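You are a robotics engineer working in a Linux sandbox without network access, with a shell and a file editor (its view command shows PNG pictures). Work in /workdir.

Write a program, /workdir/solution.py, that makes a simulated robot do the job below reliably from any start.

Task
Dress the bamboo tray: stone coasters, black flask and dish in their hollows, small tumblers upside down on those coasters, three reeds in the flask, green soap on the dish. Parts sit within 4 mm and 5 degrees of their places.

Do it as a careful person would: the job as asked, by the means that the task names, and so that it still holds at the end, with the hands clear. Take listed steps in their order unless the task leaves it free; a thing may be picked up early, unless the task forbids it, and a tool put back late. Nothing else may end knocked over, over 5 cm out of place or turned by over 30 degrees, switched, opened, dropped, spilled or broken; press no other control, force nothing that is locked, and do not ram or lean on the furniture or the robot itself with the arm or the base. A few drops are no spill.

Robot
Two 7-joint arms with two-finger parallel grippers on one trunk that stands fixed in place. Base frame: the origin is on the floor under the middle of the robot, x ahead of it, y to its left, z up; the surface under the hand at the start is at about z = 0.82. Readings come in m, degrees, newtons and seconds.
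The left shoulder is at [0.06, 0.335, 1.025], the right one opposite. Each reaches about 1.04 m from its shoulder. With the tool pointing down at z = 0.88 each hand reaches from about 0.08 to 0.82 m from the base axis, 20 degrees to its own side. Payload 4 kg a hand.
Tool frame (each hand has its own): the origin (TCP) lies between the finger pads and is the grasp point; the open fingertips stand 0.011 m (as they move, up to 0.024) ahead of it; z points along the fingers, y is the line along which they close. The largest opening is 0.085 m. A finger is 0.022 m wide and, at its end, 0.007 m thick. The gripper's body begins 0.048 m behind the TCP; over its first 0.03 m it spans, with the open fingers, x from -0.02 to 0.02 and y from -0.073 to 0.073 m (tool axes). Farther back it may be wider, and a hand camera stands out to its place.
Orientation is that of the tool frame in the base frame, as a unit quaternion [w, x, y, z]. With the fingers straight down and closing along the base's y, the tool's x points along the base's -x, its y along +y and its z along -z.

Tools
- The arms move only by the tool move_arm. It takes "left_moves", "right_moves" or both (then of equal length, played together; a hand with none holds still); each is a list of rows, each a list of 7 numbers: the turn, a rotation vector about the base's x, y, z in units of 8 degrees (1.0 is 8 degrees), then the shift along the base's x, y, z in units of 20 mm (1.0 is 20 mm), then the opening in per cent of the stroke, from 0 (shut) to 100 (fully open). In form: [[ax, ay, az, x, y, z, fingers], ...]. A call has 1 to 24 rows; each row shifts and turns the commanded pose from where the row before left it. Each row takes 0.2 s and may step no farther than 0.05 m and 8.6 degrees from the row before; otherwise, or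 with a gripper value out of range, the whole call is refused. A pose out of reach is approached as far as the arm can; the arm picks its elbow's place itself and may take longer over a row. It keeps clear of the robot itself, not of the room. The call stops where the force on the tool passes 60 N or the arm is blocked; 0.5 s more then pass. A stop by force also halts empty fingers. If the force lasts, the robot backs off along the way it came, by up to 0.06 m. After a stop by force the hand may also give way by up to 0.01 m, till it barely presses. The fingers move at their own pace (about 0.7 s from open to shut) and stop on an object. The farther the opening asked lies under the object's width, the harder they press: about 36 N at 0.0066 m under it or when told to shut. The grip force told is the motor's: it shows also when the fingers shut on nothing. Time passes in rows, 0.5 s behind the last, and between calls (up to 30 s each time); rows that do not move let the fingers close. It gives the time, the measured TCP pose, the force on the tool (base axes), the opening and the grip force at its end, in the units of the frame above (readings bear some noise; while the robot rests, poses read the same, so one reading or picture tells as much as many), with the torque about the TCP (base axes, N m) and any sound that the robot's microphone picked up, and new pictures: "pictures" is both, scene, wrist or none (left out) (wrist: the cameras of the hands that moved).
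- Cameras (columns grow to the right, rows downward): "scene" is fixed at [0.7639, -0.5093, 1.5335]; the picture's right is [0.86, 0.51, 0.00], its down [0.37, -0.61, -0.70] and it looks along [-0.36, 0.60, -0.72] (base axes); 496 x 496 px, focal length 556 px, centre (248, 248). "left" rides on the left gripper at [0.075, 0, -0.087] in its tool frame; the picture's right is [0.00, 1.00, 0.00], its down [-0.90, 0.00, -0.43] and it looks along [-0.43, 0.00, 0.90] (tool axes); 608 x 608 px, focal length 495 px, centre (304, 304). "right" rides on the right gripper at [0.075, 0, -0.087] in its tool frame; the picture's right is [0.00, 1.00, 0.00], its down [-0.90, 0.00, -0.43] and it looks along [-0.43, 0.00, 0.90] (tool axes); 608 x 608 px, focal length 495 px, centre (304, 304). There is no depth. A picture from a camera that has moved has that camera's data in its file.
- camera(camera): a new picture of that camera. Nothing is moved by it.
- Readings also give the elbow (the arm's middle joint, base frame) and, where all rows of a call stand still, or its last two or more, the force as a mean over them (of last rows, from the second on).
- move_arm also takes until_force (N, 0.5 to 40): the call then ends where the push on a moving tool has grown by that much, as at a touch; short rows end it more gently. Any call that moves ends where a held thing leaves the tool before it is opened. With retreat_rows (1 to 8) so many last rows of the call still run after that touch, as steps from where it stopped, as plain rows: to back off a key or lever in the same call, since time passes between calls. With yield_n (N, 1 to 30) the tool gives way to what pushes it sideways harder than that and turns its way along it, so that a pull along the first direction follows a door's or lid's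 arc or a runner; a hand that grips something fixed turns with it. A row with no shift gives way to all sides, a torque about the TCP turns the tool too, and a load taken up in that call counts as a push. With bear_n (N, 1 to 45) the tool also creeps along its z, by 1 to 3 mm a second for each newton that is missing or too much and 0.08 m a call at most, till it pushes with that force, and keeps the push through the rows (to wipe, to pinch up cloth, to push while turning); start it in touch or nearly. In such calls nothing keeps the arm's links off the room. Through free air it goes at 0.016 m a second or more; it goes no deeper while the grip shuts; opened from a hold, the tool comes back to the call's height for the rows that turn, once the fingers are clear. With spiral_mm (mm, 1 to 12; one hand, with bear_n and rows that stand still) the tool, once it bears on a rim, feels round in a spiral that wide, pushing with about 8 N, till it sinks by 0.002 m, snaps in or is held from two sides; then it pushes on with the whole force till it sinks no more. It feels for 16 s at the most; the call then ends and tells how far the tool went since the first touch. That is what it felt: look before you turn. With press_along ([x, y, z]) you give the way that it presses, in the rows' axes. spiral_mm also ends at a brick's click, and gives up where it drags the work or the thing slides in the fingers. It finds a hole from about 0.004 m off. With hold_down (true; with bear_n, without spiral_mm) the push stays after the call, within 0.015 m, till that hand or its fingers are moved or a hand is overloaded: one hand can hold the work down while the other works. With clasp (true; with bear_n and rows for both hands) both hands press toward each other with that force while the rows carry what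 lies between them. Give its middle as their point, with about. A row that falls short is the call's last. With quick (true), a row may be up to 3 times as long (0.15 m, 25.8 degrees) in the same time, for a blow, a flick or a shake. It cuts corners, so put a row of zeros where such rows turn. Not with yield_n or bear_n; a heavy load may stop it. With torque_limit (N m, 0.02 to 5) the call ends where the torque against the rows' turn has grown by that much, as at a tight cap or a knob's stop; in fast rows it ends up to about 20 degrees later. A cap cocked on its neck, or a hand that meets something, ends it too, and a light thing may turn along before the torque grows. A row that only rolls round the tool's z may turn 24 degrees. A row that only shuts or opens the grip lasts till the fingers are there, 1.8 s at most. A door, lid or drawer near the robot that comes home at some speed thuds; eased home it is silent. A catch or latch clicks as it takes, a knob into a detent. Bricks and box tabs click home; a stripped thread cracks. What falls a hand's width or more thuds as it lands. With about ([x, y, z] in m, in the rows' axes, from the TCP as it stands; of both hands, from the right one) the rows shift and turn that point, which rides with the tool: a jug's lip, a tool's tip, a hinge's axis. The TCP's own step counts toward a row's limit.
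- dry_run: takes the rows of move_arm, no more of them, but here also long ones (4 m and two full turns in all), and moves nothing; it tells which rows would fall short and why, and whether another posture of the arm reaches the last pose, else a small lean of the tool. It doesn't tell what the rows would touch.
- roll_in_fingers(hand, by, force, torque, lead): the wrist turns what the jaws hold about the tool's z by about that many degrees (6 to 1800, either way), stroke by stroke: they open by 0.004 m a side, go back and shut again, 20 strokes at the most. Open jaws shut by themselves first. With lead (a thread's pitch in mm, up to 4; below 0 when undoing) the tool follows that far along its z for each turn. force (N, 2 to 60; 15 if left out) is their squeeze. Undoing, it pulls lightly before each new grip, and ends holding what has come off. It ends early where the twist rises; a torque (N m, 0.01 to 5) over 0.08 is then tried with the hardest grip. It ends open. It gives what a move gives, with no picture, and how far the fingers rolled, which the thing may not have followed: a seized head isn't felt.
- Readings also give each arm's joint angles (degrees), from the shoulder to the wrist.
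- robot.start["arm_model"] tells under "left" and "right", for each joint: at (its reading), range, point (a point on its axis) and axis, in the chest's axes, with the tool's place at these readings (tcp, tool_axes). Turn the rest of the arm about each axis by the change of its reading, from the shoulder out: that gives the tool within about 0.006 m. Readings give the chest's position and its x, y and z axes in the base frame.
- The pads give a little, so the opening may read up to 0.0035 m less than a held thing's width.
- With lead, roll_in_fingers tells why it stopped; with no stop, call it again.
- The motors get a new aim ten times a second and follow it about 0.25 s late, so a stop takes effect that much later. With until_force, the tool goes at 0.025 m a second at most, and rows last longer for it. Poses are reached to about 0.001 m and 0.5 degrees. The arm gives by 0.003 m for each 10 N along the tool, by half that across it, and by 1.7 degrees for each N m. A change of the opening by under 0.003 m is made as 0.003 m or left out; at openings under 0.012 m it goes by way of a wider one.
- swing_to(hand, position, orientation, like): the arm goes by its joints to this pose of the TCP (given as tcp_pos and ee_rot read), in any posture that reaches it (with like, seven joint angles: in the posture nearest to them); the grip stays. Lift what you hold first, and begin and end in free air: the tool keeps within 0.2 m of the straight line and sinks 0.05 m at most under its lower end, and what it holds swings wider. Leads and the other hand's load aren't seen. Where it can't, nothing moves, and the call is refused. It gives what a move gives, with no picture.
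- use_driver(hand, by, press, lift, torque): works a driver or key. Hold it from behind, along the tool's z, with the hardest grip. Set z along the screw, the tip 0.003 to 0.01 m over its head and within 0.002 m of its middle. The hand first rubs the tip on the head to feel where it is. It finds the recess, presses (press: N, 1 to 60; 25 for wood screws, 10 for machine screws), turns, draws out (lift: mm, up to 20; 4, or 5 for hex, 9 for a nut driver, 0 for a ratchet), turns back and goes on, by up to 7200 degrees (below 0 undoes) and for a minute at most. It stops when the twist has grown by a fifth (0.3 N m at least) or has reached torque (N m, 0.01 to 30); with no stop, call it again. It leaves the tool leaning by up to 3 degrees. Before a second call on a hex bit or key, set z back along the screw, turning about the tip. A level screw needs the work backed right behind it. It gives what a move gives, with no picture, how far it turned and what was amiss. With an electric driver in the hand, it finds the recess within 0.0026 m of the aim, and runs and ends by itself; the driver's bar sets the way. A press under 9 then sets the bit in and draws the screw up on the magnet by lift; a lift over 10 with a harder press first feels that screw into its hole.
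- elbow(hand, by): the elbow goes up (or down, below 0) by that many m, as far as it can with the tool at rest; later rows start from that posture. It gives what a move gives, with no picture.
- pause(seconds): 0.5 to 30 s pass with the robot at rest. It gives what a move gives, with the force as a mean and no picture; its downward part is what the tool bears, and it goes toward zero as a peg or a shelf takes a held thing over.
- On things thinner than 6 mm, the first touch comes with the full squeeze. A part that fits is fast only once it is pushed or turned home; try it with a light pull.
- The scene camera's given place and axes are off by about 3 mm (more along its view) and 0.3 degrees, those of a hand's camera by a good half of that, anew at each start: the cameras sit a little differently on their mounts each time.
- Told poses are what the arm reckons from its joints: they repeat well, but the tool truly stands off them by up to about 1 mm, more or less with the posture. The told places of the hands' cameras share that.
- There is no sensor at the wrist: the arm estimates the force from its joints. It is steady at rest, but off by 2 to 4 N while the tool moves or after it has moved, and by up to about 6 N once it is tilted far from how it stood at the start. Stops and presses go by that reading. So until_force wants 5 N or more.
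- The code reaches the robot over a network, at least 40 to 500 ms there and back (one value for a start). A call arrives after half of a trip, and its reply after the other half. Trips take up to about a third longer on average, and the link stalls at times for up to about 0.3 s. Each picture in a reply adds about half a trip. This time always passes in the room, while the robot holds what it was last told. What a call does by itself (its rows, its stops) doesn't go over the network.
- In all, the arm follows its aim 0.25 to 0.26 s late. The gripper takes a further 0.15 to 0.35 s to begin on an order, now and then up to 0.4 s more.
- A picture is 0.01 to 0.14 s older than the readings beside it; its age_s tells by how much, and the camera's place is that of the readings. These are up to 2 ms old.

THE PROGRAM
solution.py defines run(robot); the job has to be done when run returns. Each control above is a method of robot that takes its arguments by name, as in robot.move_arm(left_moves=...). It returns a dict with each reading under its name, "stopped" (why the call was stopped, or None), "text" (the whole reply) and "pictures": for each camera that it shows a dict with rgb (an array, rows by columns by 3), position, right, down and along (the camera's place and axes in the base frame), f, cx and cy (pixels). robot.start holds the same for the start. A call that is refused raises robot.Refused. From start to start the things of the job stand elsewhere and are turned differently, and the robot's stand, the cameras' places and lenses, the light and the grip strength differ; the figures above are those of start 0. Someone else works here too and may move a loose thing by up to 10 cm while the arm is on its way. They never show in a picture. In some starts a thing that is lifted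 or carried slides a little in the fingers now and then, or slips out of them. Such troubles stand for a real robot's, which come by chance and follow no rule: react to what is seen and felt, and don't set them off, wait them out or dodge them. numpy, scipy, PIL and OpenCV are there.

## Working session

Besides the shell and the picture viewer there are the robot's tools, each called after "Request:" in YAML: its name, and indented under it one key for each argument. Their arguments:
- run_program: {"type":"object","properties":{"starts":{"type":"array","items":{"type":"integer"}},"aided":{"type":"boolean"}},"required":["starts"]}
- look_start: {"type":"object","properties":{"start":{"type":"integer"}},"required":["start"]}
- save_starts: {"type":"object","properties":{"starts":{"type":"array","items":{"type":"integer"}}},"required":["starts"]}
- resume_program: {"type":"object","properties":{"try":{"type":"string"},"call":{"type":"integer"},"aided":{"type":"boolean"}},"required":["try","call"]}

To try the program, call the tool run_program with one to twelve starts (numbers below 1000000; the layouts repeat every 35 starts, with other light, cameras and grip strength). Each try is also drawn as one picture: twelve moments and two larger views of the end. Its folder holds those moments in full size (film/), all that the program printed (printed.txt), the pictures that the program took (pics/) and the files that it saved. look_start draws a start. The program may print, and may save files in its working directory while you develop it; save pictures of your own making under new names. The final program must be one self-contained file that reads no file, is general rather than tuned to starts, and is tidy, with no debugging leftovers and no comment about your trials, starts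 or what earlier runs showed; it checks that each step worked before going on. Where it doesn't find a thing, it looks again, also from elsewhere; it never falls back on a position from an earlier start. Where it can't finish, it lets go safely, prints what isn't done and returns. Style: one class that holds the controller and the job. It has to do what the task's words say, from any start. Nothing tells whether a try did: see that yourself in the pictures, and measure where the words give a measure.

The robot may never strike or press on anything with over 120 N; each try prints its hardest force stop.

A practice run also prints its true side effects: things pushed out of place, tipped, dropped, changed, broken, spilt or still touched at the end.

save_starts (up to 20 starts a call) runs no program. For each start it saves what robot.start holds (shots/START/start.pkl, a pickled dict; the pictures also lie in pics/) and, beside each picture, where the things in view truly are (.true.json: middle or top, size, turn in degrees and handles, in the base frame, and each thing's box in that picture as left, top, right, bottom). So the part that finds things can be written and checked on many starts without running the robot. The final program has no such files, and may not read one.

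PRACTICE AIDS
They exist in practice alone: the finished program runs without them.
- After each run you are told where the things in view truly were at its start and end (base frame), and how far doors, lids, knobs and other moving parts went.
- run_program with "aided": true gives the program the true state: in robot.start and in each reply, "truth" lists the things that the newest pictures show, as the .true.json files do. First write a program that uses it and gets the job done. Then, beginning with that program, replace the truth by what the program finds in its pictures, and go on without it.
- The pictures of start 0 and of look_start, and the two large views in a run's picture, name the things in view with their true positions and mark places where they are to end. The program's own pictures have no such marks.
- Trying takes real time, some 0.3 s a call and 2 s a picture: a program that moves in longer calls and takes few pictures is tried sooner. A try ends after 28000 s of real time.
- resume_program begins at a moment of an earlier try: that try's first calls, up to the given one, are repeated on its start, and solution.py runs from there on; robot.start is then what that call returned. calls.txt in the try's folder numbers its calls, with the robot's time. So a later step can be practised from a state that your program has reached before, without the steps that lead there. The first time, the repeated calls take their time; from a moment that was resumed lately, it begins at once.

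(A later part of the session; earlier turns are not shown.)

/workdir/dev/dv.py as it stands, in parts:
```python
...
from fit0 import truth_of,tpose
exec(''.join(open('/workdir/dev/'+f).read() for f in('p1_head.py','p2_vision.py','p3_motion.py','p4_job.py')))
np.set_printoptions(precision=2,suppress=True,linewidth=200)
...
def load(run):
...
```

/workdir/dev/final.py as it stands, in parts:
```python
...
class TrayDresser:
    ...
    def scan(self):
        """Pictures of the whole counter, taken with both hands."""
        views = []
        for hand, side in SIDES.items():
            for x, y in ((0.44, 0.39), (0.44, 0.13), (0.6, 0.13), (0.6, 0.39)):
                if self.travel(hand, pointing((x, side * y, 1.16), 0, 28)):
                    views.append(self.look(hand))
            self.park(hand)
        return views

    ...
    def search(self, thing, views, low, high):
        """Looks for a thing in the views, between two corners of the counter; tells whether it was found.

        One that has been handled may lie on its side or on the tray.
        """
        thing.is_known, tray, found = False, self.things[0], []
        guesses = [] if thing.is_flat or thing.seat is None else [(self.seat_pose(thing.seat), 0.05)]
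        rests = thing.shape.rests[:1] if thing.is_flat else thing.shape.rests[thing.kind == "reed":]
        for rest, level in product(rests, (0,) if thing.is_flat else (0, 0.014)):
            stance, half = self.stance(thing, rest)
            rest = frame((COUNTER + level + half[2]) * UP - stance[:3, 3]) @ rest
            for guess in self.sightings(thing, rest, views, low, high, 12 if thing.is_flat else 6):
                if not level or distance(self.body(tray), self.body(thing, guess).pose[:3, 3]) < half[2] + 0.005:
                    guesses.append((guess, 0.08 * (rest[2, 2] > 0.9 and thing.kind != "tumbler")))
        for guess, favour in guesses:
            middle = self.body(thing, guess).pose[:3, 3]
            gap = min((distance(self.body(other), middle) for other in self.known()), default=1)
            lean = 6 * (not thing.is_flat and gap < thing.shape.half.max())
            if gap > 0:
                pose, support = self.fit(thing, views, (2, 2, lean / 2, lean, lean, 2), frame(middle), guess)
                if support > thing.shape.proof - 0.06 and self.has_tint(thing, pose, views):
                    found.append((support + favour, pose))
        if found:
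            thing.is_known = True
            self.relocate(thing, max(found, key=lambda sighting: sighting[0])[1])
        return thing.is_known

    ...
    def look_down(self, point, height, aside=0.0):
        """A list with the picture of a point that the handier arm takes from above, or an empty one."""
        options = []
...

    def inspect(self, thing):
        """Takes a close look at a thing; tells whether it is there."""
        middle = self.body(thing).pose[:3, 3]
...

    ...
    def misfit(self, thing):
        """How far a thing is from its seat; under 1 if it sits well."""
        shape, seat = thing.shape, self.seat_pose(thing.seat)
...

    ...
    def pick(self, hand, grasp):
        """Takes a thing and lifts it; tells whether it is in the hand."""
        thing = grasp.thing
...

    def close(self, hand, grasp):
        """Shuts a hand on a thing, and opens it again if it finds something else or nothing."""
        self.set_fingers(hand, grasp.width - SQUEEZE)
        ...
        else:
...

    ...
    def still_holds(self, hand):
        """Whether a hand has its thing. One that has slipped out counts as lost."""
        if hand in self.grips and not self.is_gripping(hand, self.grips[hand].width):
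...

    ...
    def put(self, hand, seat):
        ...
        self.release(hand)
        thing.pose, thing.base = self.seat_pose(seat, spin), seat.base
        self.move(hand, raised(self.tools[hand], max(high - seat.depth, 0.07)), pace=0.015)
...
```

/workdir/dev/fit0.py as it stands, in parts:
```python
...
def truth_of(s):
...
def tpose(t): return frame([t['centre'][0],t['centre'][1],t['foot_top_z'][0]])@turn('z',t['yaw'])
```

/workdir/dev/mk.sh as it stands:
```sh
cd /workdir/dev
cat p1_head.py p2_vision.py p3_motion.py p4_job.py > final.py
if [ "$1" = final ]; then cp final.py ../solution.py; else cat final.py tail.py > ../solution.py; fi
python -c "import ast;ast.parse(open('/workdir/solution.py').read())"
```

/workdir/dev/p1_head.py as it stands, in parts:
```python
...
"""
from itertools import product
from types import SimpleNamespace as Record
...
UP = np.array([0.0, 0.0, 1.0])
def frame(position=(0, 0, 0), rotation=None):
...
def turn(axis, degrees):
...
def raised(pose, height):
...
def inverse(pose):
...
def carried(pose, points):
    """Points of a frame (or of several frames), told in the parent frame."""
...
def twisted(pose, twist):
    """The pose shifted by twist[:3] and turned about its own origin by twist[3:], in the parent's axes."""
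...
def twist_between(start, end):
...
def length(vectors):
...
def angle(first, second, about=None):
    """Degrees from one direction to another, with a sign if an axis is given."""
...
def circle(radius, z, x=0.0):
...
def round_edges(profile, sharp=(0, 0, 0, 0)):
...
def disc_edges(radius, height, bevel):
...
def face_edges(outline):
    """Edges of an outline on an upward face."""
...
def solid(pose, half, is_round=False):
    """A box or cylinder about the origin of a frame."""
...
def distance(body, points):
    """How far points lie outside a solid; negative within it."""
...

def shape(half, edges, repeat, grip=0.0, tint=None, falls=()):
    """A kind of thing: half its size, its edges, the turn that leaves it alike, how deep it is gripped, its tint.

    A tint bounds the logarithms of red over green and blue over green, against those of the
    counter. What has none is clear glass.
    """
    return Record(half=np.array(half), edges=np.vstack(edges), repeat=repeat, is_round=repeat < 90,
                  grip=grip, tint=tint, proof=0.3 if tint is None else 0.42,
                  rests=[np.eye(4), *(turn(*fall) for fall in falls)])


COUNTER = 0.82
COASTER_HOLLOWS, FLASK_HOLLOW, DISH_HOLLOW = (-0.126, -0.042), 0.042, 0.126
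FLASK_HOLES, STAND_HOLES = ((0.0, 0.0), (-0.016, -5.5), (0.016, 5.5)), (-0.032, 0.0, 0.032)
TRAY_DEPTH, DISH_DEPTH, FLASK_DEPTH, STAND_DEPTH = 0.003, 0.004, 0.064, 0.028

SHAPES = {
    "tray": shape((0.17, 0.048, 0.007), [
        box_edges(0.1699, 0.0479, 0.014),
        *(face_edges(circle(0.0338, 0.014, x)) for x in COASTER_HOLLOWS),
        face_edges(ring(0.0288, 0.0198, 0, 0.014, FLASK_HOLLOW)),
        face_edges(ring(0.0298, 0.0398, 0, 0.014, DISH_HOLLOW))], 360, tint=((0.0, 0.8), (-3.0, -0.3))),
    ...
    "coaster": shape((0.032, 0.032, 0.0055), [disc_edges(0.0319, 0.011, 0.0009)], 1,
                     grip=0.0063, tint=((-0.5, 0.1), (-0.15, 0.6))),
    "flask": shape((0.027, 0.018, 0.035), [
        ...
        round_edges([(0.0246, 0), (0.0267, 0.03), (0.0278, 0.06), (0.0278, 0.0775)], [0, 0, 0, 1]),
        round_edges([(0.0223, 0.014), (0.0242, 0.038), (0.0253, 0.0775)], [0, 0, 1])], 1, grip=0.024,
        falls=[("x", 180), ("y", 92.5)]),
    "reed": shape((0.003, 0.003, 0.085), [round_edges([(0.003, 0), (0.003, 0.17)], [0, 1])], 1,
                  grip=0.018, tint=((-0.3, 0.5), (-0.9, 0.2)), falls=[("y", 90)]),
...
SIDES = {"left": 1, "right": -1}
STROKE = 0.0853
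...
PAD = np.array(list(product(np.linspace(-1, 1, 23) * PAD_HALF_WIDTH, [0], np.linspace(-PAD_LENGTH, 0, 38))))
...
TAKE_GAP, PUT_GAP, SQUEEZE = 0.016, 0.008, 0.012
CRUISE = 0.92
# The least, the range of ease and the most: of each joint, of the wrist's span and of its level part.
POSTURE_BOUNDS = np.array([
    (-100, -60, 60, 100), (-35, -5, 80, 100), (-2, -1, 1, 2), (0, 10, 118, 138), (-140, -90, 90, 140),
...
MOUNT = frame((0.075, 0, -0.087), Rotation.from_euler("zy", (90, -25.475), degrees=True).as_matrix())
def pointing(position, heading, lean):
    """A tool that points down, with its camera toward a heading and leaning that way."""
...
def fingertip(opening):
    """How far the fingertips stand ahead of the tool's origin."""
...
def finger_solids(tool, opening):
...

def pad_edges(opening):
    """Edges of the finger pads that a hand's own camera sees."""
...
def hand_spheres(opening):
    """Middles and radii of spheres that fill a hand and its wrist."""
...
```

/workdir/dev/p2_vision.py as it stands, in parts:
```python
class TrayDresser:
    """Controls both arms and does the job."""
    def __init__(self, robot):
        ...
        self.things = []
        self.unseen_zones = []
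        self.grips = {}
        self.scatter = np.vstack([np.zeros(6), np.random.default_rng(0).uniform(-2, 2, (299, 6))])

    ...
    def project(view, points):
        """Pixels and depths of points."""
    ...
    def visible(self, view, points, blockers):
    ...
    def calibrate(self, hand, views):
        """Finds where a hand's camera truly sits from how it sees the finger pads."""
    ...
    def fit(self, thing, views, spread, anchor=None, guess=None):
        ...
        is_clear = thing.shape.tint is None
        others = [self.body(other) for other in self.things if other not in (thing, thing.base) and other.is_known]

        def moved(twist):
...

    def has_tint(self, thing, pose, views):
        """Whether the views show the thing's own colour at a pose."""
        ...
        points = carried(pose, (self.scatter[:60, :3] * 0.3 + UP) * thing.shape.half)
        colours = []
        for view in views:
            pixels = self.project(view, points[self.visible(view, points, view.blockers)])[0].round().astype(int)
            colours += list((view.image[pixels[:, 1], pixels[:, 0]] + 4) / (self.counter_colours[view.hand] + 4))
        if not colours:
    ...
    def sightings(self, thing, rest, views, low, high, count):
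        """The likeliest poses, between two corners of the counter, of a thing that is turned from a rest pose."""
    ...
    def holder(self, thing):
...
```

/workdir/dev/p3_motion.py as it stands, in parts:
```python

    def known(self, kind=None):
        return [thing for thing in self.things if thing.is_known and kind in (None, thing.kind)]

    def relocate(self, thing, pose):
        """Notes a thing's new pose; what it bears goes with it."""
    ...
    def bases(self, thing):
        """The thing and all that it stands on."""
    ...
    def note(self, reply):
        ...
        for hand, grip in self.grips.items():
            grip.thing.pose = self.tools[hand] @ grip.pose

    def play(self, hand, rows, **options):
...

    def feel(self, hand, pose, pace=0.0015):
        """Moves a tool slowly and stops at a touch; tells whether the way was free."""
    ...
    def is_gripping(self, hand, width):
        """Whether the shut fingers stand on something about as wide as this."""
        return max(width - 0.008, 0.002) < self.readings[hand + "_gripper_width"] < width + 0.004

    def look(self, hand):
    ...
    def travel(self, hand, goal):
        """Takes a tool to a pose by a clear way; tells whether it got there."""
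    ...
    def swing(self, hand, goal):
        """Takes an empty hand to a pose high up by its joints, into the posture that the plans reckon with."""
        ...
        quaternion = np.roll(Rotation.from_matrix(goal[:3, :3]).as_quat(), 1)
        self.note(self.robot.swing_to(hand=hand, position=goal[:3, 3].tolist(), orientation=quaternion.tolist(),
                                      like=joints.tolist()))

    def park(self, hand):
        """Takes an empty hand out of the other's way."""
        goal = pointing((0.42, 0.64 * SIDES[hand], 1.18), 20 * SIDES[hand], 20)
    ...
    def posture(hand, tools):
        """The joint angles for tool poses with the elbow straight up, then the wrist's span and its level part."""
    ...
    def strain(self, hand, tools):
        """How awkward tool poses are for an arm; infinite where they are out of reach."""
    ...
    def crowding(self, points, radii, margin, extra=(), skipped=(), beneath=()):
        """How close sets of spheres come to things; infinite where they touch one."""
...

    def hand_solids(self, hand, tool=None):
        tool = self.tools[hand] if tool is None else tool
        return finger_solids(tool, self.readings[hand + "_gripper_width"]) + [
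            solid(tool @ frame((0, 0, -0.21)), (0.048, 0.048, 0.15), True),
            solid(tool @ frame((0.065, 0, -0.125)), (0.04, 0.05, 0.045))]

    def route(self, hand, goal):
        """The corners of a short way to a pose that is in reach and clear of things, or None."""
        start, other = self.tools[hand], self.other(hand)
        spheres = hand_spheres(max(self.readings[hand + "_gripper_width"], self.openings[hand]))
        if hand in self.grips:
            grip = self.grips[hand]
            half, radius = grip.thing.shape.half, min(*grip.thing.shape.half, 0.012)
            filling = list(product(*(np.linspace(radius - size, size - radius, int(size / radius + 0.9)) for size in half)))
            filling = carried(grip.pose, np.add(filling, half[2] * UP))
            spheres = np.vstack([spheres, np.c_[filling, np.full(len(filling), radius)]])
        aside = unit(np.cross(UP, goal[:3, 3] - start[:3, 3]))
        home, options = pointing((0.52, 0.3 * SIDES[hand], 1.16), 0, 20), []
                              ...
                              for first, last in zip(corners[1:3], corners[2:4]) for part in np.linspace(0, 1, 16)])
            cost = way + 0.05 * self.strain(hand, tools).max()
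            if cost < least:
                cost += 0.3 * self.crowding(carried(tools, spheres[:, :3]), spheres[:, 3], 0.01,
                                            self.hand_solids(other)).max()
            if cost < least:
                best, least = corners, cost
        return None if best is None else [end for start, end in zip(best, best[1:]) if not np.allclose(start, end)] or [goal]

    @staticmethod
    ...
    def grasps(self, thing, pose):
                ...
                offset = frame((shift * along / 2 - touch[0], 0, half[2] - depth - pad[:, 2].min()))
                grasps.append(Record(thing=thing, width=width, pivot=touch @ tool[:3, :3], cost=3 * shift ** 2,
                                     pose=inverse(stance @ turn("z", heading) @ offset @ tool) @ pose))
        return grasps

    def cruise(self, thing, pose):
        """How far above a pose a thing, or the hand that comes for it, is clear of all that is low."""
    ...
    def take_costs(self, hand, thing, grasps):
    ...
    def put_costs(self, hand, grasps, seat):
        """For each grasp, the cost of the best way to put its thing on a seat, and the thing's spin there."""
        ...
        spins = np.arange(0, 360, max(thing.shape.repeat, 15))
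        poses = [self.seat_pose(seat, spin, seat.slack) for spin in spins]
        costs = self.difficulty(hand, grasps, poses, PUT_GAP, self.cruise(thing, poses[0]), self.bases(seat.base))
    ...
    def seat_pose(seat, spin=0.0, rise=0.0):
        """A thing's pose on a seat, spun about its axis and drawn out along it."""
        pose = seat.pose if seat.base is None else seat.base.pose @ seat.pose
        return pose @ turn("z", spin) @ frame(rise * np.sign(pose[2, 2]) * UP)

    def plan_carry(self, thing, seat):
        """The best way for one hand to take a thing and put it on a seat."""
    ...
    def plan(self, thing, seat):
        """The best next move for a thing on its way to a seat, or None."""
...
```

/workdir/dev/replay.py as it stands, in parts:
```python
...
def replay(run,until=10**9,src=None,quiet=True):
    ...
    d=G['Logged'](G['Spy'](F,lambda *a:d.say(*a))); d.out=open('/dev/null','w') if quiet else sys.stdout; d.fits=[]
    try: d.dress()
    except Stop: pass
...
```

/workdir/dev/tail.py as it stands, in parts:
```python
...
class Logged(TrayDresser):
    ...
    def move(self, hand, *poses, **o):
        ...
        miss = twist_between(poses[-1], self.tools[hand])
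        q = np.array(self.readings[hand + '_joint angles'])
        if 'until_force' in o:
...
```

```bash
cd /workdir/dev; cat > x.py <<'E'
from dv import *
L=load('010_start0')
print([c[2]['stopped'] for c in L.calls if c[2].get('stopped')][0])
def told(r,h): return frame(r[h+'_tcp_pos'],Rotation.from_quat(np.roll(r[h+'_ee_rot'],-1)).as_matrix())
cmd={}
np.set_printoptions(precision=1)
for i,(n,args,r) in enumerate(L.calls):
    if n!='move_arm':
        for h in SIDES: cmd[h]=told(r,h)
        continue
    h='left' if 'left_moves' in args else 'right'; M=np.array(args[h+'_moves'])
    for m in M: cmd[h]=twisted(cmd[h],np.r_[m[3:6]*.02,np.radians(m[:3]*8)])
    e=twist_between(cmd[h],told(r,h))
    if (21<=i<34 or 226<=i<246 or 276<i<294): print(i,h[0],len(M),'d%.0f'%(length(M[:,3:6].sum(0))*20),e[:3]*1000,np.round(np.degrees(e[3:])*10)/1,'stop'*bool(r['stopped']))
    if r['stopped']: cmd[h]=told(r,h)
E
python x.py | cut -c1-400
```

```text
stopped in row 12 (left hand): the force on the tool changed by as much as was asked; the commanded pose now lies on the row's line, as far along as the tool got
21 l 21 d562 [-1.6  0.6  0.2] [3. 1. 5.] 
22 l 1 d0 [-1.7  0.3 -0.1] [3. 1. 5.] 
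23 l 4 d89 [-1.5  0.3  0.2] [ 6. -0.  4.] 
24 l 1 d0 [-1.4  0.2  0.3] [ 6. -0.  4.] 
25 l 2 d1 [-1.6  0.  -0.4] [1. 1. 4.] 
26 l 5 d14 [-1.5  0.4 -0.1] [1. 3. 3.] 
27 l 5 d0 [-1.4  0.8 -0.2] [2. 0. 5.] 
28 l 8 d100 [-1.5  0.6 -0.2] [2. 0. 5.] 
29 l 7 d132 [-1.9  0.4  0.5] [ 0. -0.  4.] 
30 l 1 d0 [-2.1 -0.   0.2] [2. 0. 4.] 
31 l 4 d78 [-1.5 -0.1  0.1] [2. 2. 5.] 
32 l 1 d0 [-1.4  0.1  0.3] [1. 1. 5.] 
33 l 2 d2 [-2.2  0.6  1.3] [ 3. -0.  5.] 
226 r 24 d702 [ 1.2  0.2 -0.7] [ 7. -1. -2.] 
227 r 7 d177 [2.7 0.5 0.1] [ 6. -1. -1.] 
228 l 24 d679 [-0.3 -1.2  0.7] [-2. -1. -1.] 
229 l 3 d57 [-0.3 -0.6 -0.1] [-1.  1.  0.] 
230 l 1 d0 [-0.2 -0.3 -0. ] [-2.  1. -5.] 
231 l 3 d30 [-0.3 -0.5  1.4] [-3.  2. -2.] 
232 l 1 d0 [-0.3 -0.6  1.1] [-3.  3. -3.] 
233 l 2 d2 [ 0.7 -0.4  1.2] [-3.  3. -3.] 
234 l 8 d26 [ 0.6 -0.4  1.5] [-5.  3. -3.] 
235 l 5 d0 [ 0.4 -0.5  1.5] [-2. -2. -3.] 
236 l 8 d96 [ 0.3 -0.7  1.5] [-2. -2. -3.] 
237 l 13 d123 [ 0.  -1.3  1.7] [-1. -1. -4.] 
238 l 1 d0 [ 0.  -1.2  1.7] [-1. -1. -4.] 
239 l 7 d41 [-0.2 -0.1  1.7] [-2. -1. -2.] 
240 l 1 d0 [-0.2 -0.4  1.6] [-2. -1. -2.] 
241 l 2 d12 [-0.3  0.   1.1] [-0. -3. -1.] 
242 l 1 d0 [-0.4  0.   1.2] [-0. -3. -1.] 
243 l 2 d2 [-0.2  0.   1.7] [ 0. -3. -5.] 
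244 l 24 d36 [-0.3 -0.9  1. ] [ 1. -3. -1.] 
245 l 24 d36 [-0.1 -1.1  4.4] [ 1. -5. -3.] 
277 l 24 d706 [ 0.4 -1.2  0.1] [1. 1. 1.] 
278 l 3 d59 [-0.4 -1.2  1.3] [-1. -1. -1.] 
279 l 1 d0 [-0.4 -0.8  1.2] [-1. -1. -1.] 
280 l 3 d31 [-0.3 -0.6  1.6] [-2. -1.  1.] 
281 l 1 d0 [-0.2 -0.6  1.2] [-1. -2.  2.] 
282 l 2 d1 [-0.1 -1.   1. ] [-1. -2.  0.] 
283 l 8 d26 [ 0.2 -1.   0.9] [ 1. -3. -2.] 
284 l 5 d0 [ 0.2 -0.9  1. ] [ 1. -1. -3.] 
285 l 8 d97 [-0.2 -0.7  0.8] [-2.  2. -1.] 
286 l 11 d130 [ 0.4 -0.1  1.8] [ 0. -3.  0.] 
287 l 1 d0 [ 0.3 -0.4  1.6] [ 0. -3.  0.] 
288 l 7 d37 [-0.  -0.7  1.2] [ 2. -0. -1.] 
289 l 1 d0 [ 0.1 -0.6  1.1] [ 2. -0. -1.] 
290 l 2 d15 [-0.2 -0.7  1.4] [ 1. -2.  0.] 
291 l 1 d0 [ 0.  -0.6  1.3] [ 1. -2.  0.] 
292 l 2 d1 [ 0.  -0.7  1. ] [-0. -4.  2.] 
293 l 24 d36 [-0.5 -0.1  1.8] [-1. -5.  3.] 
```

```bash
cd /workdir/dev; cat > x.py <<'E'
from replay import *
d,G=replay('010_start1',241)
for h in('left','right'):
    T=d.tools[h]; print(h,T[:3,3],d.posture(h,T),d.strain(h,T),[d.strain(h,G.raised(T,r)) for r in(.04,.08,.12)],d.readings[h+'_joint angles'])
    S=G.hand_spheres(.014); print(d.crowding(G.carried(T[None],S[:,:3]),S[:,3],.01))
E
time python x.py | cut -c1-400; sed -n 1,60p t6.py
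```

```text
Not done: a coaster is not in its place.
Not done: a coaster is not in its place.
Not done: a tumbler is not in its place.
Not done: a tumbler is not in its place.
left [0.4 0.6 1.2] [45.8  8.5  0.  75.8 -8.5 77.9 26.7  0.6  0.4] 0.0 [np.float64(0.0), np.float64(0.0), np.float64(0.22741496861922195)] [-96.4, 27.7, -86.0, 73.6, 29.2, 83.0, -1.9]
[0.]
right [ 0.8 -0.1  1.1] [18.6 61.9  0.   0.   2.2 96.2 -5.1  0.7  0.6] inf [np.float64(inf), np.float64(inf), np.float64(inf)] [18.2, 60.7, 6.8, 2.4, -9.2, 95.1, 5.8]
[0.]
# offline planning over all layouts with true poses
from dv import *
N={'tray':'bamboo tray','stand':'reed stand','coaster':'stone coaster','flask':'scent flask','dish':'small dish','soap':'soap cake','tumbler':'small tumbler'}
def world(s):
    st=pickle.load(open(f'/workdir/shots/{s}/start.pkl','rb')); D=TrayDresser(Record(start=st)); T=truth_of(s)
    for k,n in N.items():
        for t in T.get(n,[]): D.things.append(Record(name=len(D.things),kind=k,shape=SHAPES[k],pose=tpose(t),base=None,seat=None,is_known=True))
    tray,stand=D.things[:2]
    for x in STAND_HOLES: D.things.append(Record(name=len(D.things),kind='reed',shape=SHAPES['reed'],pose=stand.pose@frame((x,0,STAND_FLOOR)),base=stand,seat=None,is_known=True))
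    x,y=tray.pose[:2,3]
    D.unseen_zones=[solid(frame((x+0.5+b,y,COUNTER)),(0.5,2,h)) for b,h in((0.06,0.08),(0.125,0.2),(0.2,1))]
    return D
def lean(t): return np.degrees(np.arctan2(t[2,0],-t[2,2]))
if __name__=='__main__':
  for s in map(int,sys.argv[1:]):
    D=world(s); out=[]; t0=time.time()
    def fill(kind,base,pose,depth=0,slack=0):
        seat=Record(base=base,pose=pose,depth=depth,slack=slack)
        C=[t for t in D.known(kind) if t.seat is None]
        if not C: out.append(kind[0]+'?'); return base
        th=min(C,key=lambda t:length((t.pose-D.seat_pose(seat))[:3,3])); th.seat=seat
        p=D.plan(th,seat)
        if p is None: out.append(kind[0]+':NONE')
        else:
            g=p.regrasp or p.grasp
            out.append('%s:%s%.1f/%d%s'%(kind[0],p.hand[0].upper(),p.cost,round(lean(D.seat_pose(seat)@inverse(g.pose))),'*'*(g.cost>0)))
        th.pose=D.seat_pose(seat); th.base=base
        return th
    D.fill=fill; D.survey=lambda:0; D.park=lambda h:0; D.dress()
    print(s,'%.2f'%D.things[0].pose[0,3],' '.join(out),'%.0fs'%(time.time()-t0))
real	0m40.880s
user	1m2.462s
sys	0m1.056s
```

```bash
cd /workdir/dev; mkdir -p old1; cp p?_*.py tail.py old1/
python - <<'E'
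import re
def sub(f,a,b,n=1):
    s=open(f).read(); assert s.count(a)>=1,(f,a); open(f,'w').write(s.replace(a,b) if n==0 else s.replace(a,b,n))
# ---- head
sub('p1_head.py','''def shape(half, edges, repeat, grip=0.0, tint=None, falls=()):
    """A kind of thing: half its size, its edges, the turn that leaves it alike, how deep it is gripped, its tint.

    A tint bounds the logarithms of red over green and blue over green, against those of the
    counter. What has none is clear glass.
    """
    return Record(half=np.array(half), edges=np.vstack(edges), repeat=repeat, is_round=repeat < 90,
                  grip=grip, tint=tint, proof=0.3 if tint is None else 0.42,
                  rests=[np.eye(4), *(turn(*fall) for fall in falls)])
''','''def shape(half, edges, repeat, grip=0.0, proof=0.42, tint=None, falls=()):
    """A kind of thing.

    half: half its size. repeat: the turn that leaves it alike. grip: how deep the pads take it.
    proof: the share of its edges that a picture has to bear out. falls: turns by which it may
    come to lie. tint: bounds on the logarithms of red over green and of blue over green, against
    those of the counter; what has none is clear glass.
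    """
    return Record(half=np.array(half), edges=np.vstack(edges), repeat=repeat, is_round=repeat < 90, grip=grip,
                  proof=proof, tint=tint, rests=[np.eye(4), *(turn(*fall) for fall in falls)])
''')
sub('p1_head.py','((0.0, 0.0), (-0.016, -5.5), (0.016, 5.5))','((0.0, 0.0), (-0.0164, -6.5), (0.0164, 6.5))')
sub('p1_head.py','0.003, 0.004, 0.064, 0.028','0.003, 0.004, 0.055, 0.028')
sub('p1_head.py','grip=0.0063, tint','grip=0.0063, proof=0.5, tint')
sub('p1_head.py','''1, grip=0.024,
        falls=''','''1,
        grip=0.024, proof=0.3, falls=''')
sub('p1_head.py','[round_edges([(0.003, 0), (0.003, 0.17)], [0, 1])]','[disc_edges(0.003, 0.17, 0.0003), face_edges(circle(0.0027, 0.17))]')
# ---- vision
sub('p2_vision.py','''        others = [self.body(other) for other in self.things if other not in (thing, thing.base) and other.is_known]
''','''        others = [self.body(other) for other in self.known() if other is not thing]
''')
sub('p2_vision.py','''        self.unseen_zones = []
''','''        self.unseen_zones = []
        self.spots = []
''')
sub('p2_vision.py','''    def has_tint(''','''    def fit_leaning(self, thing, views, spread, anchor, leans):
        """The best of the fits that begin from leans about an anchor's x and y; a slim thing needs them."""
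        guesses = [anchor @ turn("xy", lean) @ inverse(anchor) @ thing.pose for lean in leans]
        return max((self.fit(thing, views, spread, anchor, guess) for guess in guesses), key=lambda fit: fit[1])

    def has_tint(''')
sub('p2_vision.py','''        colours = []
        for view in views:
            pixels = self.project(view, points[self.visible(view, points, view.blockers)])[0].round().astype(int)
''','''        borne, colours = [self.body(other) for other in self.known() if other.base is thing], []
        for view in views:
            pixels = self.project(view, points[self.visible(view, points, view.blockers + borne)])[0]
            pixels = pixels.round().astype(int)
''')
# ---- motion
s=open('p3_motion.py').read()
a=s.index('    def known(self'); b=s.index('    def relocate')
s=s[:a]+'''    def known(self):
        return [thing for thing in self.things if thing.is_known]

'''+s[b:]
s=s.replace('''            grip.thing.pose = self.tools[hand] @ grip.pose
''','''            self.relocate(grip.thing, self.tools[hand] @ grip.pose)
''')
s=s.replace('''    def feel(self''','''    def shift(self, hand, step, **options):
        return self.move(hand, frame(step) @ self.tools[hand], **options)

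    def feel(self''')
s=s.replace('''        self.note(self.robot.swing_to(hand=hand, position=goal[:3, 3].tolist(), orientation=quaternion.tolist(),
                                      like=joints.tolist()))
''','''        with suppress(self.robot.Refused):
            self.note(self.robot.swing_to(hand=hand, position=goal[:3, 3].tolist(), orientation=quaternion.tolist(),
                                          like=joints.tolist()))
''')
s=s.replace('"""Takes an empty hand out of the other\'s way."""','"""Takes a hand out of the other\'s way."""')
s=s.replace('''    def hand_solids(self, hand, tool=None):
        tool = self.tools[hand] if tool is None else tool
        return finger_solids(tool, self.readings[hand + "_gripper_width"]) + [
            solid(tool @ frame((0, 0, -0.21)), (0.048, 0.048, 0.15), True),
            solid(tool @ frame((0.065, 0, -0.125)), (0.04, 0.05, 0.045))]

    def route(self, hand, goal):
        """The corners of a short way to a pose that is in reach and clear of things, or None."""
        start, other = self.tools[hand], self.other(hand)
        spheres = hand_spheres(max(self.readings[hand + "_gripper_width"], self.openings[hand]))
        if hand in self.grips:
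            grip = self.grips[hand]
            half, radius = grip.thing.shape.half, min(*grip.thing.shape.half, 0.012)
            filling = list(product(*(np.linspace(radius - size, size - radius, int(size / radius + 0.9)) for size in half)))
            filling = carried(grip.pose, np.add(filling, half[2] * UP))
            spheres = np.vstack([spheres, np.c_[filling, np.full(len(filling), radius)]])
''','''    def spheres(self, hand):
        """Middles and radii of spheres that fill a hand and what it holds."""
        spheres = hand_spheres(max(self.readings[hand + "_gripper_width"], self.openings[hand]))
        if hand not in self.grips:
            return spheres
        grip = self.grips[hand]
        half, radius = grip.thing.shape.half, min(*grip.thing.shape.half, 0.012)
        filling = product(*(np.linspace(radius - size, size - radius, int(size / radius + 0.9)) for size in half))
        filling = carried(grip.pose, np.add(list(filling), half[2] * UP))
        return np.vstack([spheres, np.c_[filling, np.full(len(filling), radius)]])

    def route(self, hand, goal):
        """The corners of a short way to a pose that is in reach and clear of things, or None."""
        start, other, spheres = self.tools[hand], self.other(hand), self.spheres(hand)
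        other_hand = hand_solids(self.tools[other], self.readings[other + "_gripper_width"])
''')
s=s.replace('''            cost = way + 0.05 * self.strain(hand, tools).max()
            if cost < least:
                cost += 0.3 * self.crowding(carried(tools, spheres[:, :3]), spheres[:, 3], 0.01,
                                            self.hand_solids(other)).max()
            if cost < least:
                best, least = corners, cost
        return None if best is None else [end for start, end in zip(best, best[1:]) if not np.allclose(start, end)] or [goal]
''','''            strains = self.strain(hand, tools)
            cost = way + 0.05 * max(min(strains[:6].max(), 10), strains[6:].max())
            if cost < least:
                cost += 0.3 * self.crowding(carried(tools, spheres[:, :3]), spheres[:, 3], 0.01, other_hand).max()
            if cost < least:
                best, least = corners, cost
        if best is None:
            return None
        return [end for start, end in zip(best, best[1:]) if not np.allclose(start, end)] or [goal]
''')
s=s.replace('''                grasps.append(Record(thing=thing, width=width, pivot=touch @ tool[:3, :3], cost=3 * shift ** 2,
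                                     pose=inverse(stance @ turn("z", heading) @ offset @ tool) @ pose))
''','''                held = inverse(stance @ turn("z", heading) @ offset @ tool) @ pose
                ends = carried(inverse(MOUNT) @ held, [0 * UP, 2 * thing.shape.half[2] * UP])
                hidden_foot = 8 * np.exp(-(angle(*ends) / 2.7) ** 2) * (thing.kind == "reed")
                grasps.append(Record(thing=thing, width=width, pose=held, pivot=touch @ tool[:3, :3],
                                     cost=3 * shift ** 2 + hidden_foot))
''')
s=s.replace('self.seat_pose(seat, spin, seat.slack)','self.seat_pose(seat, spin)')
s=s.replace('''        return pose @ turn("z", spin) @ frame(rise * np.sign(pose[2, 2]) * UP)
''','''        outward = pose[:3, 2] if pose[2, 2] > 0.7 else UP
        return frame(rise * outward) @ pose @ turn("z", spin)
''').replace('"""A thing\'s pose on a seat, spun about its axis and drawn out along it."""','"""A thing\'s pose on a seat, spun about its axis and drawn out of the seat."""')
a=s.index('    def plan_carry')
s=s[:a]+'''    def is_wrong_way_up(self, thing):
        return thing.pose[:3, 2] @ self.seat_pose(thing.seat)[:3, 2] < -0.7

    def plan_pass(self, giver, grasp):
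        """The cost of the best handover that turns a thing over, the giver's pose for it and the taker's grasp."""
        taker, thing = self.other(giver), grasp.thing
        regrasps = self.grasps(thing, self.seat_pose(thing.seat))
        offsets = grasp.pose @ inverse(np.array([regrasp.pose for regrasp in regrasps]))
        costs = self.put_costs(taker, regrasps, thing.seat)[0]
        for index, regrasp in enumerate(regrasps):
            points = hand_spheres(regrasp.width + TAKE_GAP)
            gap = min((distance(body, carried(offsets[index], points[:, :3])) - points[:, 3]).min()
                      for body in hand_solids(np.eye(4), grasp.width + PUT_GAP))
            costs[index] += regrasp.cost if gap > 0.002 else np.inf
        sideways = turn("x", -90 * SIDES[giver]) @ pointing((0, 0, 0), 0, 20)
        meetings = np.array([frame((x, y, z)) @ turn("z", yaw) @ sideways
                             for x, y, z, yaw in product((0.5, 0.56), (-0.06, 0, 0.06), (1.09, 1.13), (-15, 0, 15))])
        tools = meetings[:, None] @ offsets
        costs = costs + self.strain(giver, meetings)[:, None] + self.strain(taker, tools)
        costs += 4 * (1 - np.abs(tools[..., 2, 1])) + 2 * (tools[..., 0, 0] < 0)
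        meeting, index = np.unravel_index(costs.argmin(), costs.shape)
        return costs.min(), meetings[meeting], regrasps[index]

    def plan_take(self, thing):
        """The cost of the best way to take a thing for its seat, the hand and the grasp.

        A grasp that doesn't lead to the seat is a last resort: the thing is then set down on the way.
        """
        grasps, plans = self.grasps(thing, thing.pose), [(np.inf, None, None)]
        for hand in SIDES:
            costs = self.take_costs(hand, thing, grasps)
            usable, costs = [grasp for grasp, cost in zip(grasps, costs) if cost < np.inf], costs[costs < np.inf]
            if usable:
                onward = (self.plan_pass(hand, usable[costs.argmin()])[0] if self.is_wrong_way_up(thing)
                          else self.put_costs(hand, usable, thing.seat)[0])
                costs = costs + np.minimum(onward, DETOUR)
                plans.append((costs.min(), hand, usable[costs.argmin()]))
        return min(plans, key=lambda plan: plan[0])

    def rest_poses(self, thing, level=0.0):
        """The ways in which a thing can stay on a level above the counter, each over the origin."""
        poses = []
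        for rest in thing.shape.rests[thing.kind == "reed":]:
            stance, half = self.stance(thing, rest)
            poses.append(frame((COUNTER + level + half[2]) * UP - stance[:3, 3]) @ rest)
        return poses

    def spare_seat(self, hand):
        """The free place from which the thing in a hand is best taken anew, or None."""
        grip = self.grips[hand]
        thing, held = grip.thing, grip.thing.pose
        others = [self.body(other) for other in self.known() if other is not thing]
        seats = [Record(base=None, pose=frame((*spot, 0)) @ turn("z", yaw) @ rest, depth=0.0)
                 for spot, yaw, rest in product(self.spots, range(0, 360, 30), self.rest_poses(thing))
                 if (yaw < thing.shape.repeat or rest[2, 2] ** 2 < 0.5)
                 and all(distance(body, np.r_[spot, COUNTER]) > length(thing.shape.half) for body in others)]
        seats += [thing.home] if thing.home else []
        best, least = None, np.inf
        for cost, seat in sorted(((self.put_costs(hand, [grip], seat)[0][0], seat) for seat in seats),
                                 key=lambda option: option[0])[:40]:
            if cost < least:
                thing.pose = self.seat_pose(seat)
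                cost += min(self.plan_take(thing)[0], 2 * DETOUR)
            if cost < least:
                best, least = seat, cost
        thing.pose = held
        return best
'''
open('p3_motion.py','w').write(s)
sub('p1_head.py','from itertools import product','from contextlib import suppress\nfrom itertools import product')
sub('p1_head.py','CRUISE = 0.92\n','CRUISE = 0.92\nDETOUR = 14\n')
sub('p1_head.py','''def pad_edges(''','''def hand_solids(tool, opening):
    return finger_solids(tool, opening) + [solid(tool @ frame((0, 0, -0.21)), (0.048, 0.048, 0.15), True),
                                           solid(tool @ frame((0.065, 0, -0.125)), (0.04, 0.05, 0.045))]


def pad_edges(''')
E
cat > p4_job.py <<'E'

    # ------------------------------------------------------------ finding things

    def add(self, kind, home=None):
        """Notes a thing of the job; one with a home is taken to stand there.

        is_known: its pose is roughly known. is_sure: nothing speaks against that pose.
        is_level: its height and lean follow from what it rests on. is_handled: it may have fallen.
        """
        thing = Record(number=len(self.things), kind=kind, shape=SHAPES[kind], pose=np.eye(4), base=None, home=home,
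                       seat=None, is_known=False, is_sure=False, is_level=True, is_handled=False)
        self.things.append(thing)
        if home:
            self.note_seated(thing, home)
        return thing

    def note_seated(self, thing, seat, spin=0.0):
        self.relocate(thing, self.seat_pose(seat, spin))
        thing.base, thing.is_known, thing.is_sure, thing.is_level = seat.base, True, True, True

    @staticmethod
    def seat_on(base, pose, depth=0.0, needs=None):
        """A seat at a pose on a base's top, sunk into it by a depth. It may need another thing in its place first."""
        return Record(base=base, pose=frame(2 * base.shape.half[2] * UP) @ pose @ frame(-depth * UP), depth=depth,
                      needs=needs)

    def scan(self, heading=0):
        """Pictures of the whole counter, taken with both hands."""
        views = []
        for hand, side in SIDES.items():
            for x, y in ((0.44, 0.39), (0.44, 0.13), (0.6, 0.13), (0.6, 0.39)):
                if self.travel(hand, pointing((x, side * y, 1.16), side * heading, 28)):
                    views.append(self.look(hand))
            self.park(hand)
        return views

    def survey(self):
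        """Finds the things on the counter; tells whether the tray is among them."""
        views = [self.view(hand) for hand in SIDES]
        for hand, side in SIDES.items():
            self.swing(hand, pointing((0.44, side * 0.39, 1.16), 0, 28))
        views += self.scan()
        for hand in SIDES:
            self.calibrate(hand, [view for view in views if view.hand == hand])
        for kind in ("tray", "stand", "coaster", "coaster", "flask", "dish", "soap", "tumbler", "tumbler"):
            self.search(self.add(kind), views, *WORKSPACE)
        tray, stand, *loose = self.things
        if not self.locate(tray):
            return False
        x, y = tray.pose[:2, 3]
        self.unseen_zones = [solid(frame((x + 0.5 + behind, y, COUNTER)), (0.5, 2, height))
                             for behind, height in ((0.06, 0.08), (0.125, 0.2), (0.2, 1))]
        self.locate(stand)
        for x in STAND_HOLES:
            self.add("reed", self.seat_on(stand, frame((x, 0, 0)), STAND_DEPTH))
        self.spots = [thing.pose[:2, 3] for thing in loose if self.locate(thing)]
        return True

    def search(self, thing, views, low, high):
        """Looks for a thing in the views, between two corners of the counter; tells whether it was found.

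        One that has been handled may also lie on its side, on the tray or against something.
        """
        others = [self.body(other) for other in self.known() if thing not in self.bases(other)]
        rests = self.rest_poses(thing)
        rests = rests + self.rest_poses(thing, 0.014) if thing.is_handled else rests[:1]
        thing.is_known, thing.base, found = False, None, []
        for index, rest in enumerate(rests):
            favour = 0.06 * (rest[2, 2] > 0.9 and thing.kind != "tumbler")
            for guess in self.sightings(thing, rest, views, low, high, 6 if thing.is_handled else 12):
                middle = self.body(thing, guess).pose[:3, 3]
                gap = min((distance(body, middle) for body in others), default=1)
                is_near = thing.is_handled and gap < thing.shape.half.max()
                if gap < 0 or (index >= len(rests) / 2 and not is_near):
                    continue
                for lean in (0, 6) if is_near else (0,):
                    pose, support = self.fit(thing, views, (2, 2, lean / 2, lean, lean, 2), frame(middle), guess)
                    if support > thing.shape.proof - 0.06 and self.has_tint(thing, pose, views):
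                        found.append((support + favour - lean / 100, pose, not lean))
        if found:
            _, pose, thing.is_level = max(found, key=lambda sighting: sighting[0])
            is_reversed = thing.shape.repeat == 180 and pose[:3, 0] @ thing.pose[:3, 0] < 0
            self.relocate(thing, pose @ turn("z", 180 * is_reversed))
        thing.is_known = thing.is_sure = bool(found)
        return thing.is_known

    def track(self, thing, views):
        """Measures a thing afresh, and first what it stands on; tells whether all are about where they were."""
        if thing.base is not None and not self.track(thing.base, views):
            return False
        if thing.kind == "reed" and thing.base is not None:
            mouth = thing.base.pose[2, 3] + 2 * thing.base.shape.half[2] - thing.pose[2, 3]
            pose, support = self.fit_leaning(thing, views, (0.4, 0.4, 0.7, 0.5, 0.5, 0),
                                             frame(carried(thing.pose, mouth * UP)),
                                             product((0, -1.3, 1.3, -2.6, 2.6), repeat=2))
        else:
            lean = 0 if thing.is_level else 2
            pose, support = self.fit(thing, views, (2.5, 2.5, 0.5 + lean / 2, lean, lean, 2),
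                                     frame(self.body(thing).pose[:3, 3]))
        if thing.is_level:
            pose[2, 3] = thing.pose[2, 3]
        thing.is_sure = support > thing.shape.proof
        if thing.is_sure:
            self.relocate(thing, pose)
        return thing.is_sure

    def confirm(self, thing, views):
        """Tells whether the views show a thing about where it was, by its edges and its colour."""
        thing.is_sure = bool(views) and self.track(thing, views) and self.has_tint(thing, thing.pose, views)
        return thing.is_sure

    def look_down(self, point, height, aside=0.0):
        """A list with the picture of a point that the handier arm takes from above, or an empty one."""
        options = []
        for hand, heading, rise in product(SIDES, (-60, -30, 0, 30, 60), (0, 0.04, 0.08)):
            tool = frame(point) @ turn("z", heading) @ pointing((-0.3 * (height + rise), aside, height + rise), 0, 28)
            spheres = hand_spheres(STROKE)
            cost = self.strain(hand, tool) + self.crowding(carried(tool, spheres[:, :3]), spheres[:, 3], 0.01)
            cost += length(self.tools[hand][:3, 3] - point) + abs(heading) / 600 + 5 * rise + 20 * (hand in self.grips)
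            options.append((cost, hand, tool))
        cost, hand, tool = min(options, key=lambda option: option[0])
        if hand not in self.grips:
            self.openings[hand] = STROKE
        return [self.look(hand)] if cost < np.inf and self.park(self.other(hand)) and self.travel(hand, tool) else []

    def inspect(self, thing):
        """Takes a close look at a thing; tells whether it is there."""
        middle = self.body(thing).pose[:3, 3]
        return self.confirm(thing, self.look_down(middle, max(CRUISE + 0.06 - middle[2], 0.14)))

    def find(self, thing):
        """Looks for a thing: near its last place, then twice all over the counter."""
        last = np.r_[self.body(thing).pose[:2, 3], COUNTER]
        for heading in (None, 0, -25):
            thing.is_known = False
            if heading is None:
                views = self.look_down(last, 0.28, 0.05) + self.look_down(last, 0.28, -0.05)
                corners = last[:2] - 0.2, last[:2] + 0.2
            else:
                views, corners = self.scan(heading), WORKSPACE
            if thing.is_handled:
                self.note_seated(thing, thing.seat)
                if self.confirm(thing, views) and self.inspect(thing):
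                    return True
            if views and self.search(thing, views, *corners) and self.inspect(thing):
                return True
        thing.is_known = thing.is_sure = False
        return False

    def locate(self, thing):
        """Makes sure where a thing is, and what it stands on; tells whether that is known now."""
        if thing.base is not None and not self.locate(thing.base):
            return False
        return thing.is_sure or (thing.is_known and self.inspect(thing)) or self.find(thing)

    def check_grip(self, hand, views):
        """Measures how a thing sits in a hand. An earlier picture helps to tell it from what lies behind."""
        grip, view = self.grips[hand], views[-1]
        views = [view, view, Record(**{**vars(view), "image": views[-2].image})] if len(views) > 1 else [view]
        anchor = view.tool @ frame(grip.pivot)
        if grip.thing.kind == "reed":
            pose, support = self.fit_leaning(grip.thing, views, (2, 0.5, 2, 0.6, 0.8, 0.6), anchor,
                                             product([0], (0, -2, 2, -4, 4, -6, 6)))
        else:
            pose, support = self.fit(grip.thing, views, (2.5, 0.5, 2.5, 0.6, 3, 0.6), anchor)
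        if support > grip.thing.shape.proof - 0.1:
            grip.pose = inverse(view.tool) @ pose
            self.relocate(grip.thing, pose)

    def misfit(self, thing):
        """How far a thing is from its seat; under 1 if it sits well."""
        shape, seat = thing.shape, self.seat_pose(thing.seat)
        offset = (self.body(thing).pose - self.body(thing, seat).pose)[:3, 3]
        yaw = 0 if shape.is_round else 90 - abs(90 - angle(thing.pose[:3, 0], seat[:3, 0]))
        return max(length(offset) / 0.0026, angle(thing.pose[:3, 2], seat[:3, 2]) / 3.5, yaw / 3.5)

    def is_seated(self, thing):
        return thing.is_sure and not self.holder(thing) and self.misfit(thing) < 1

    # ------------------------------------------------------------ handling things

    def pick(self, hand, grasp):
        """Takes a thing and lifts it; tells whether it is in the hand."""
        thing = grasp.thing
        stance, half = self.stance(thing, thing.pose)
        planned, top = stance[:3, 3], stance[2, 3] + half[2]
        pads = carried(thing.pose @ inverse(grasp.pose), PAD + (0, 0, fingertip(grasp.width)))
        low = top + 0.008 - pads[:, 2].min()
        high = low + max(CRUISE - top, 0.03)
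        self.openings[hand] = min(grasp.width + TAKE_GAP, STROKE)
        if not self.park(self.other(hand)):
            return False
        for step, rise in ((self.travel, high), (self.move, low)):
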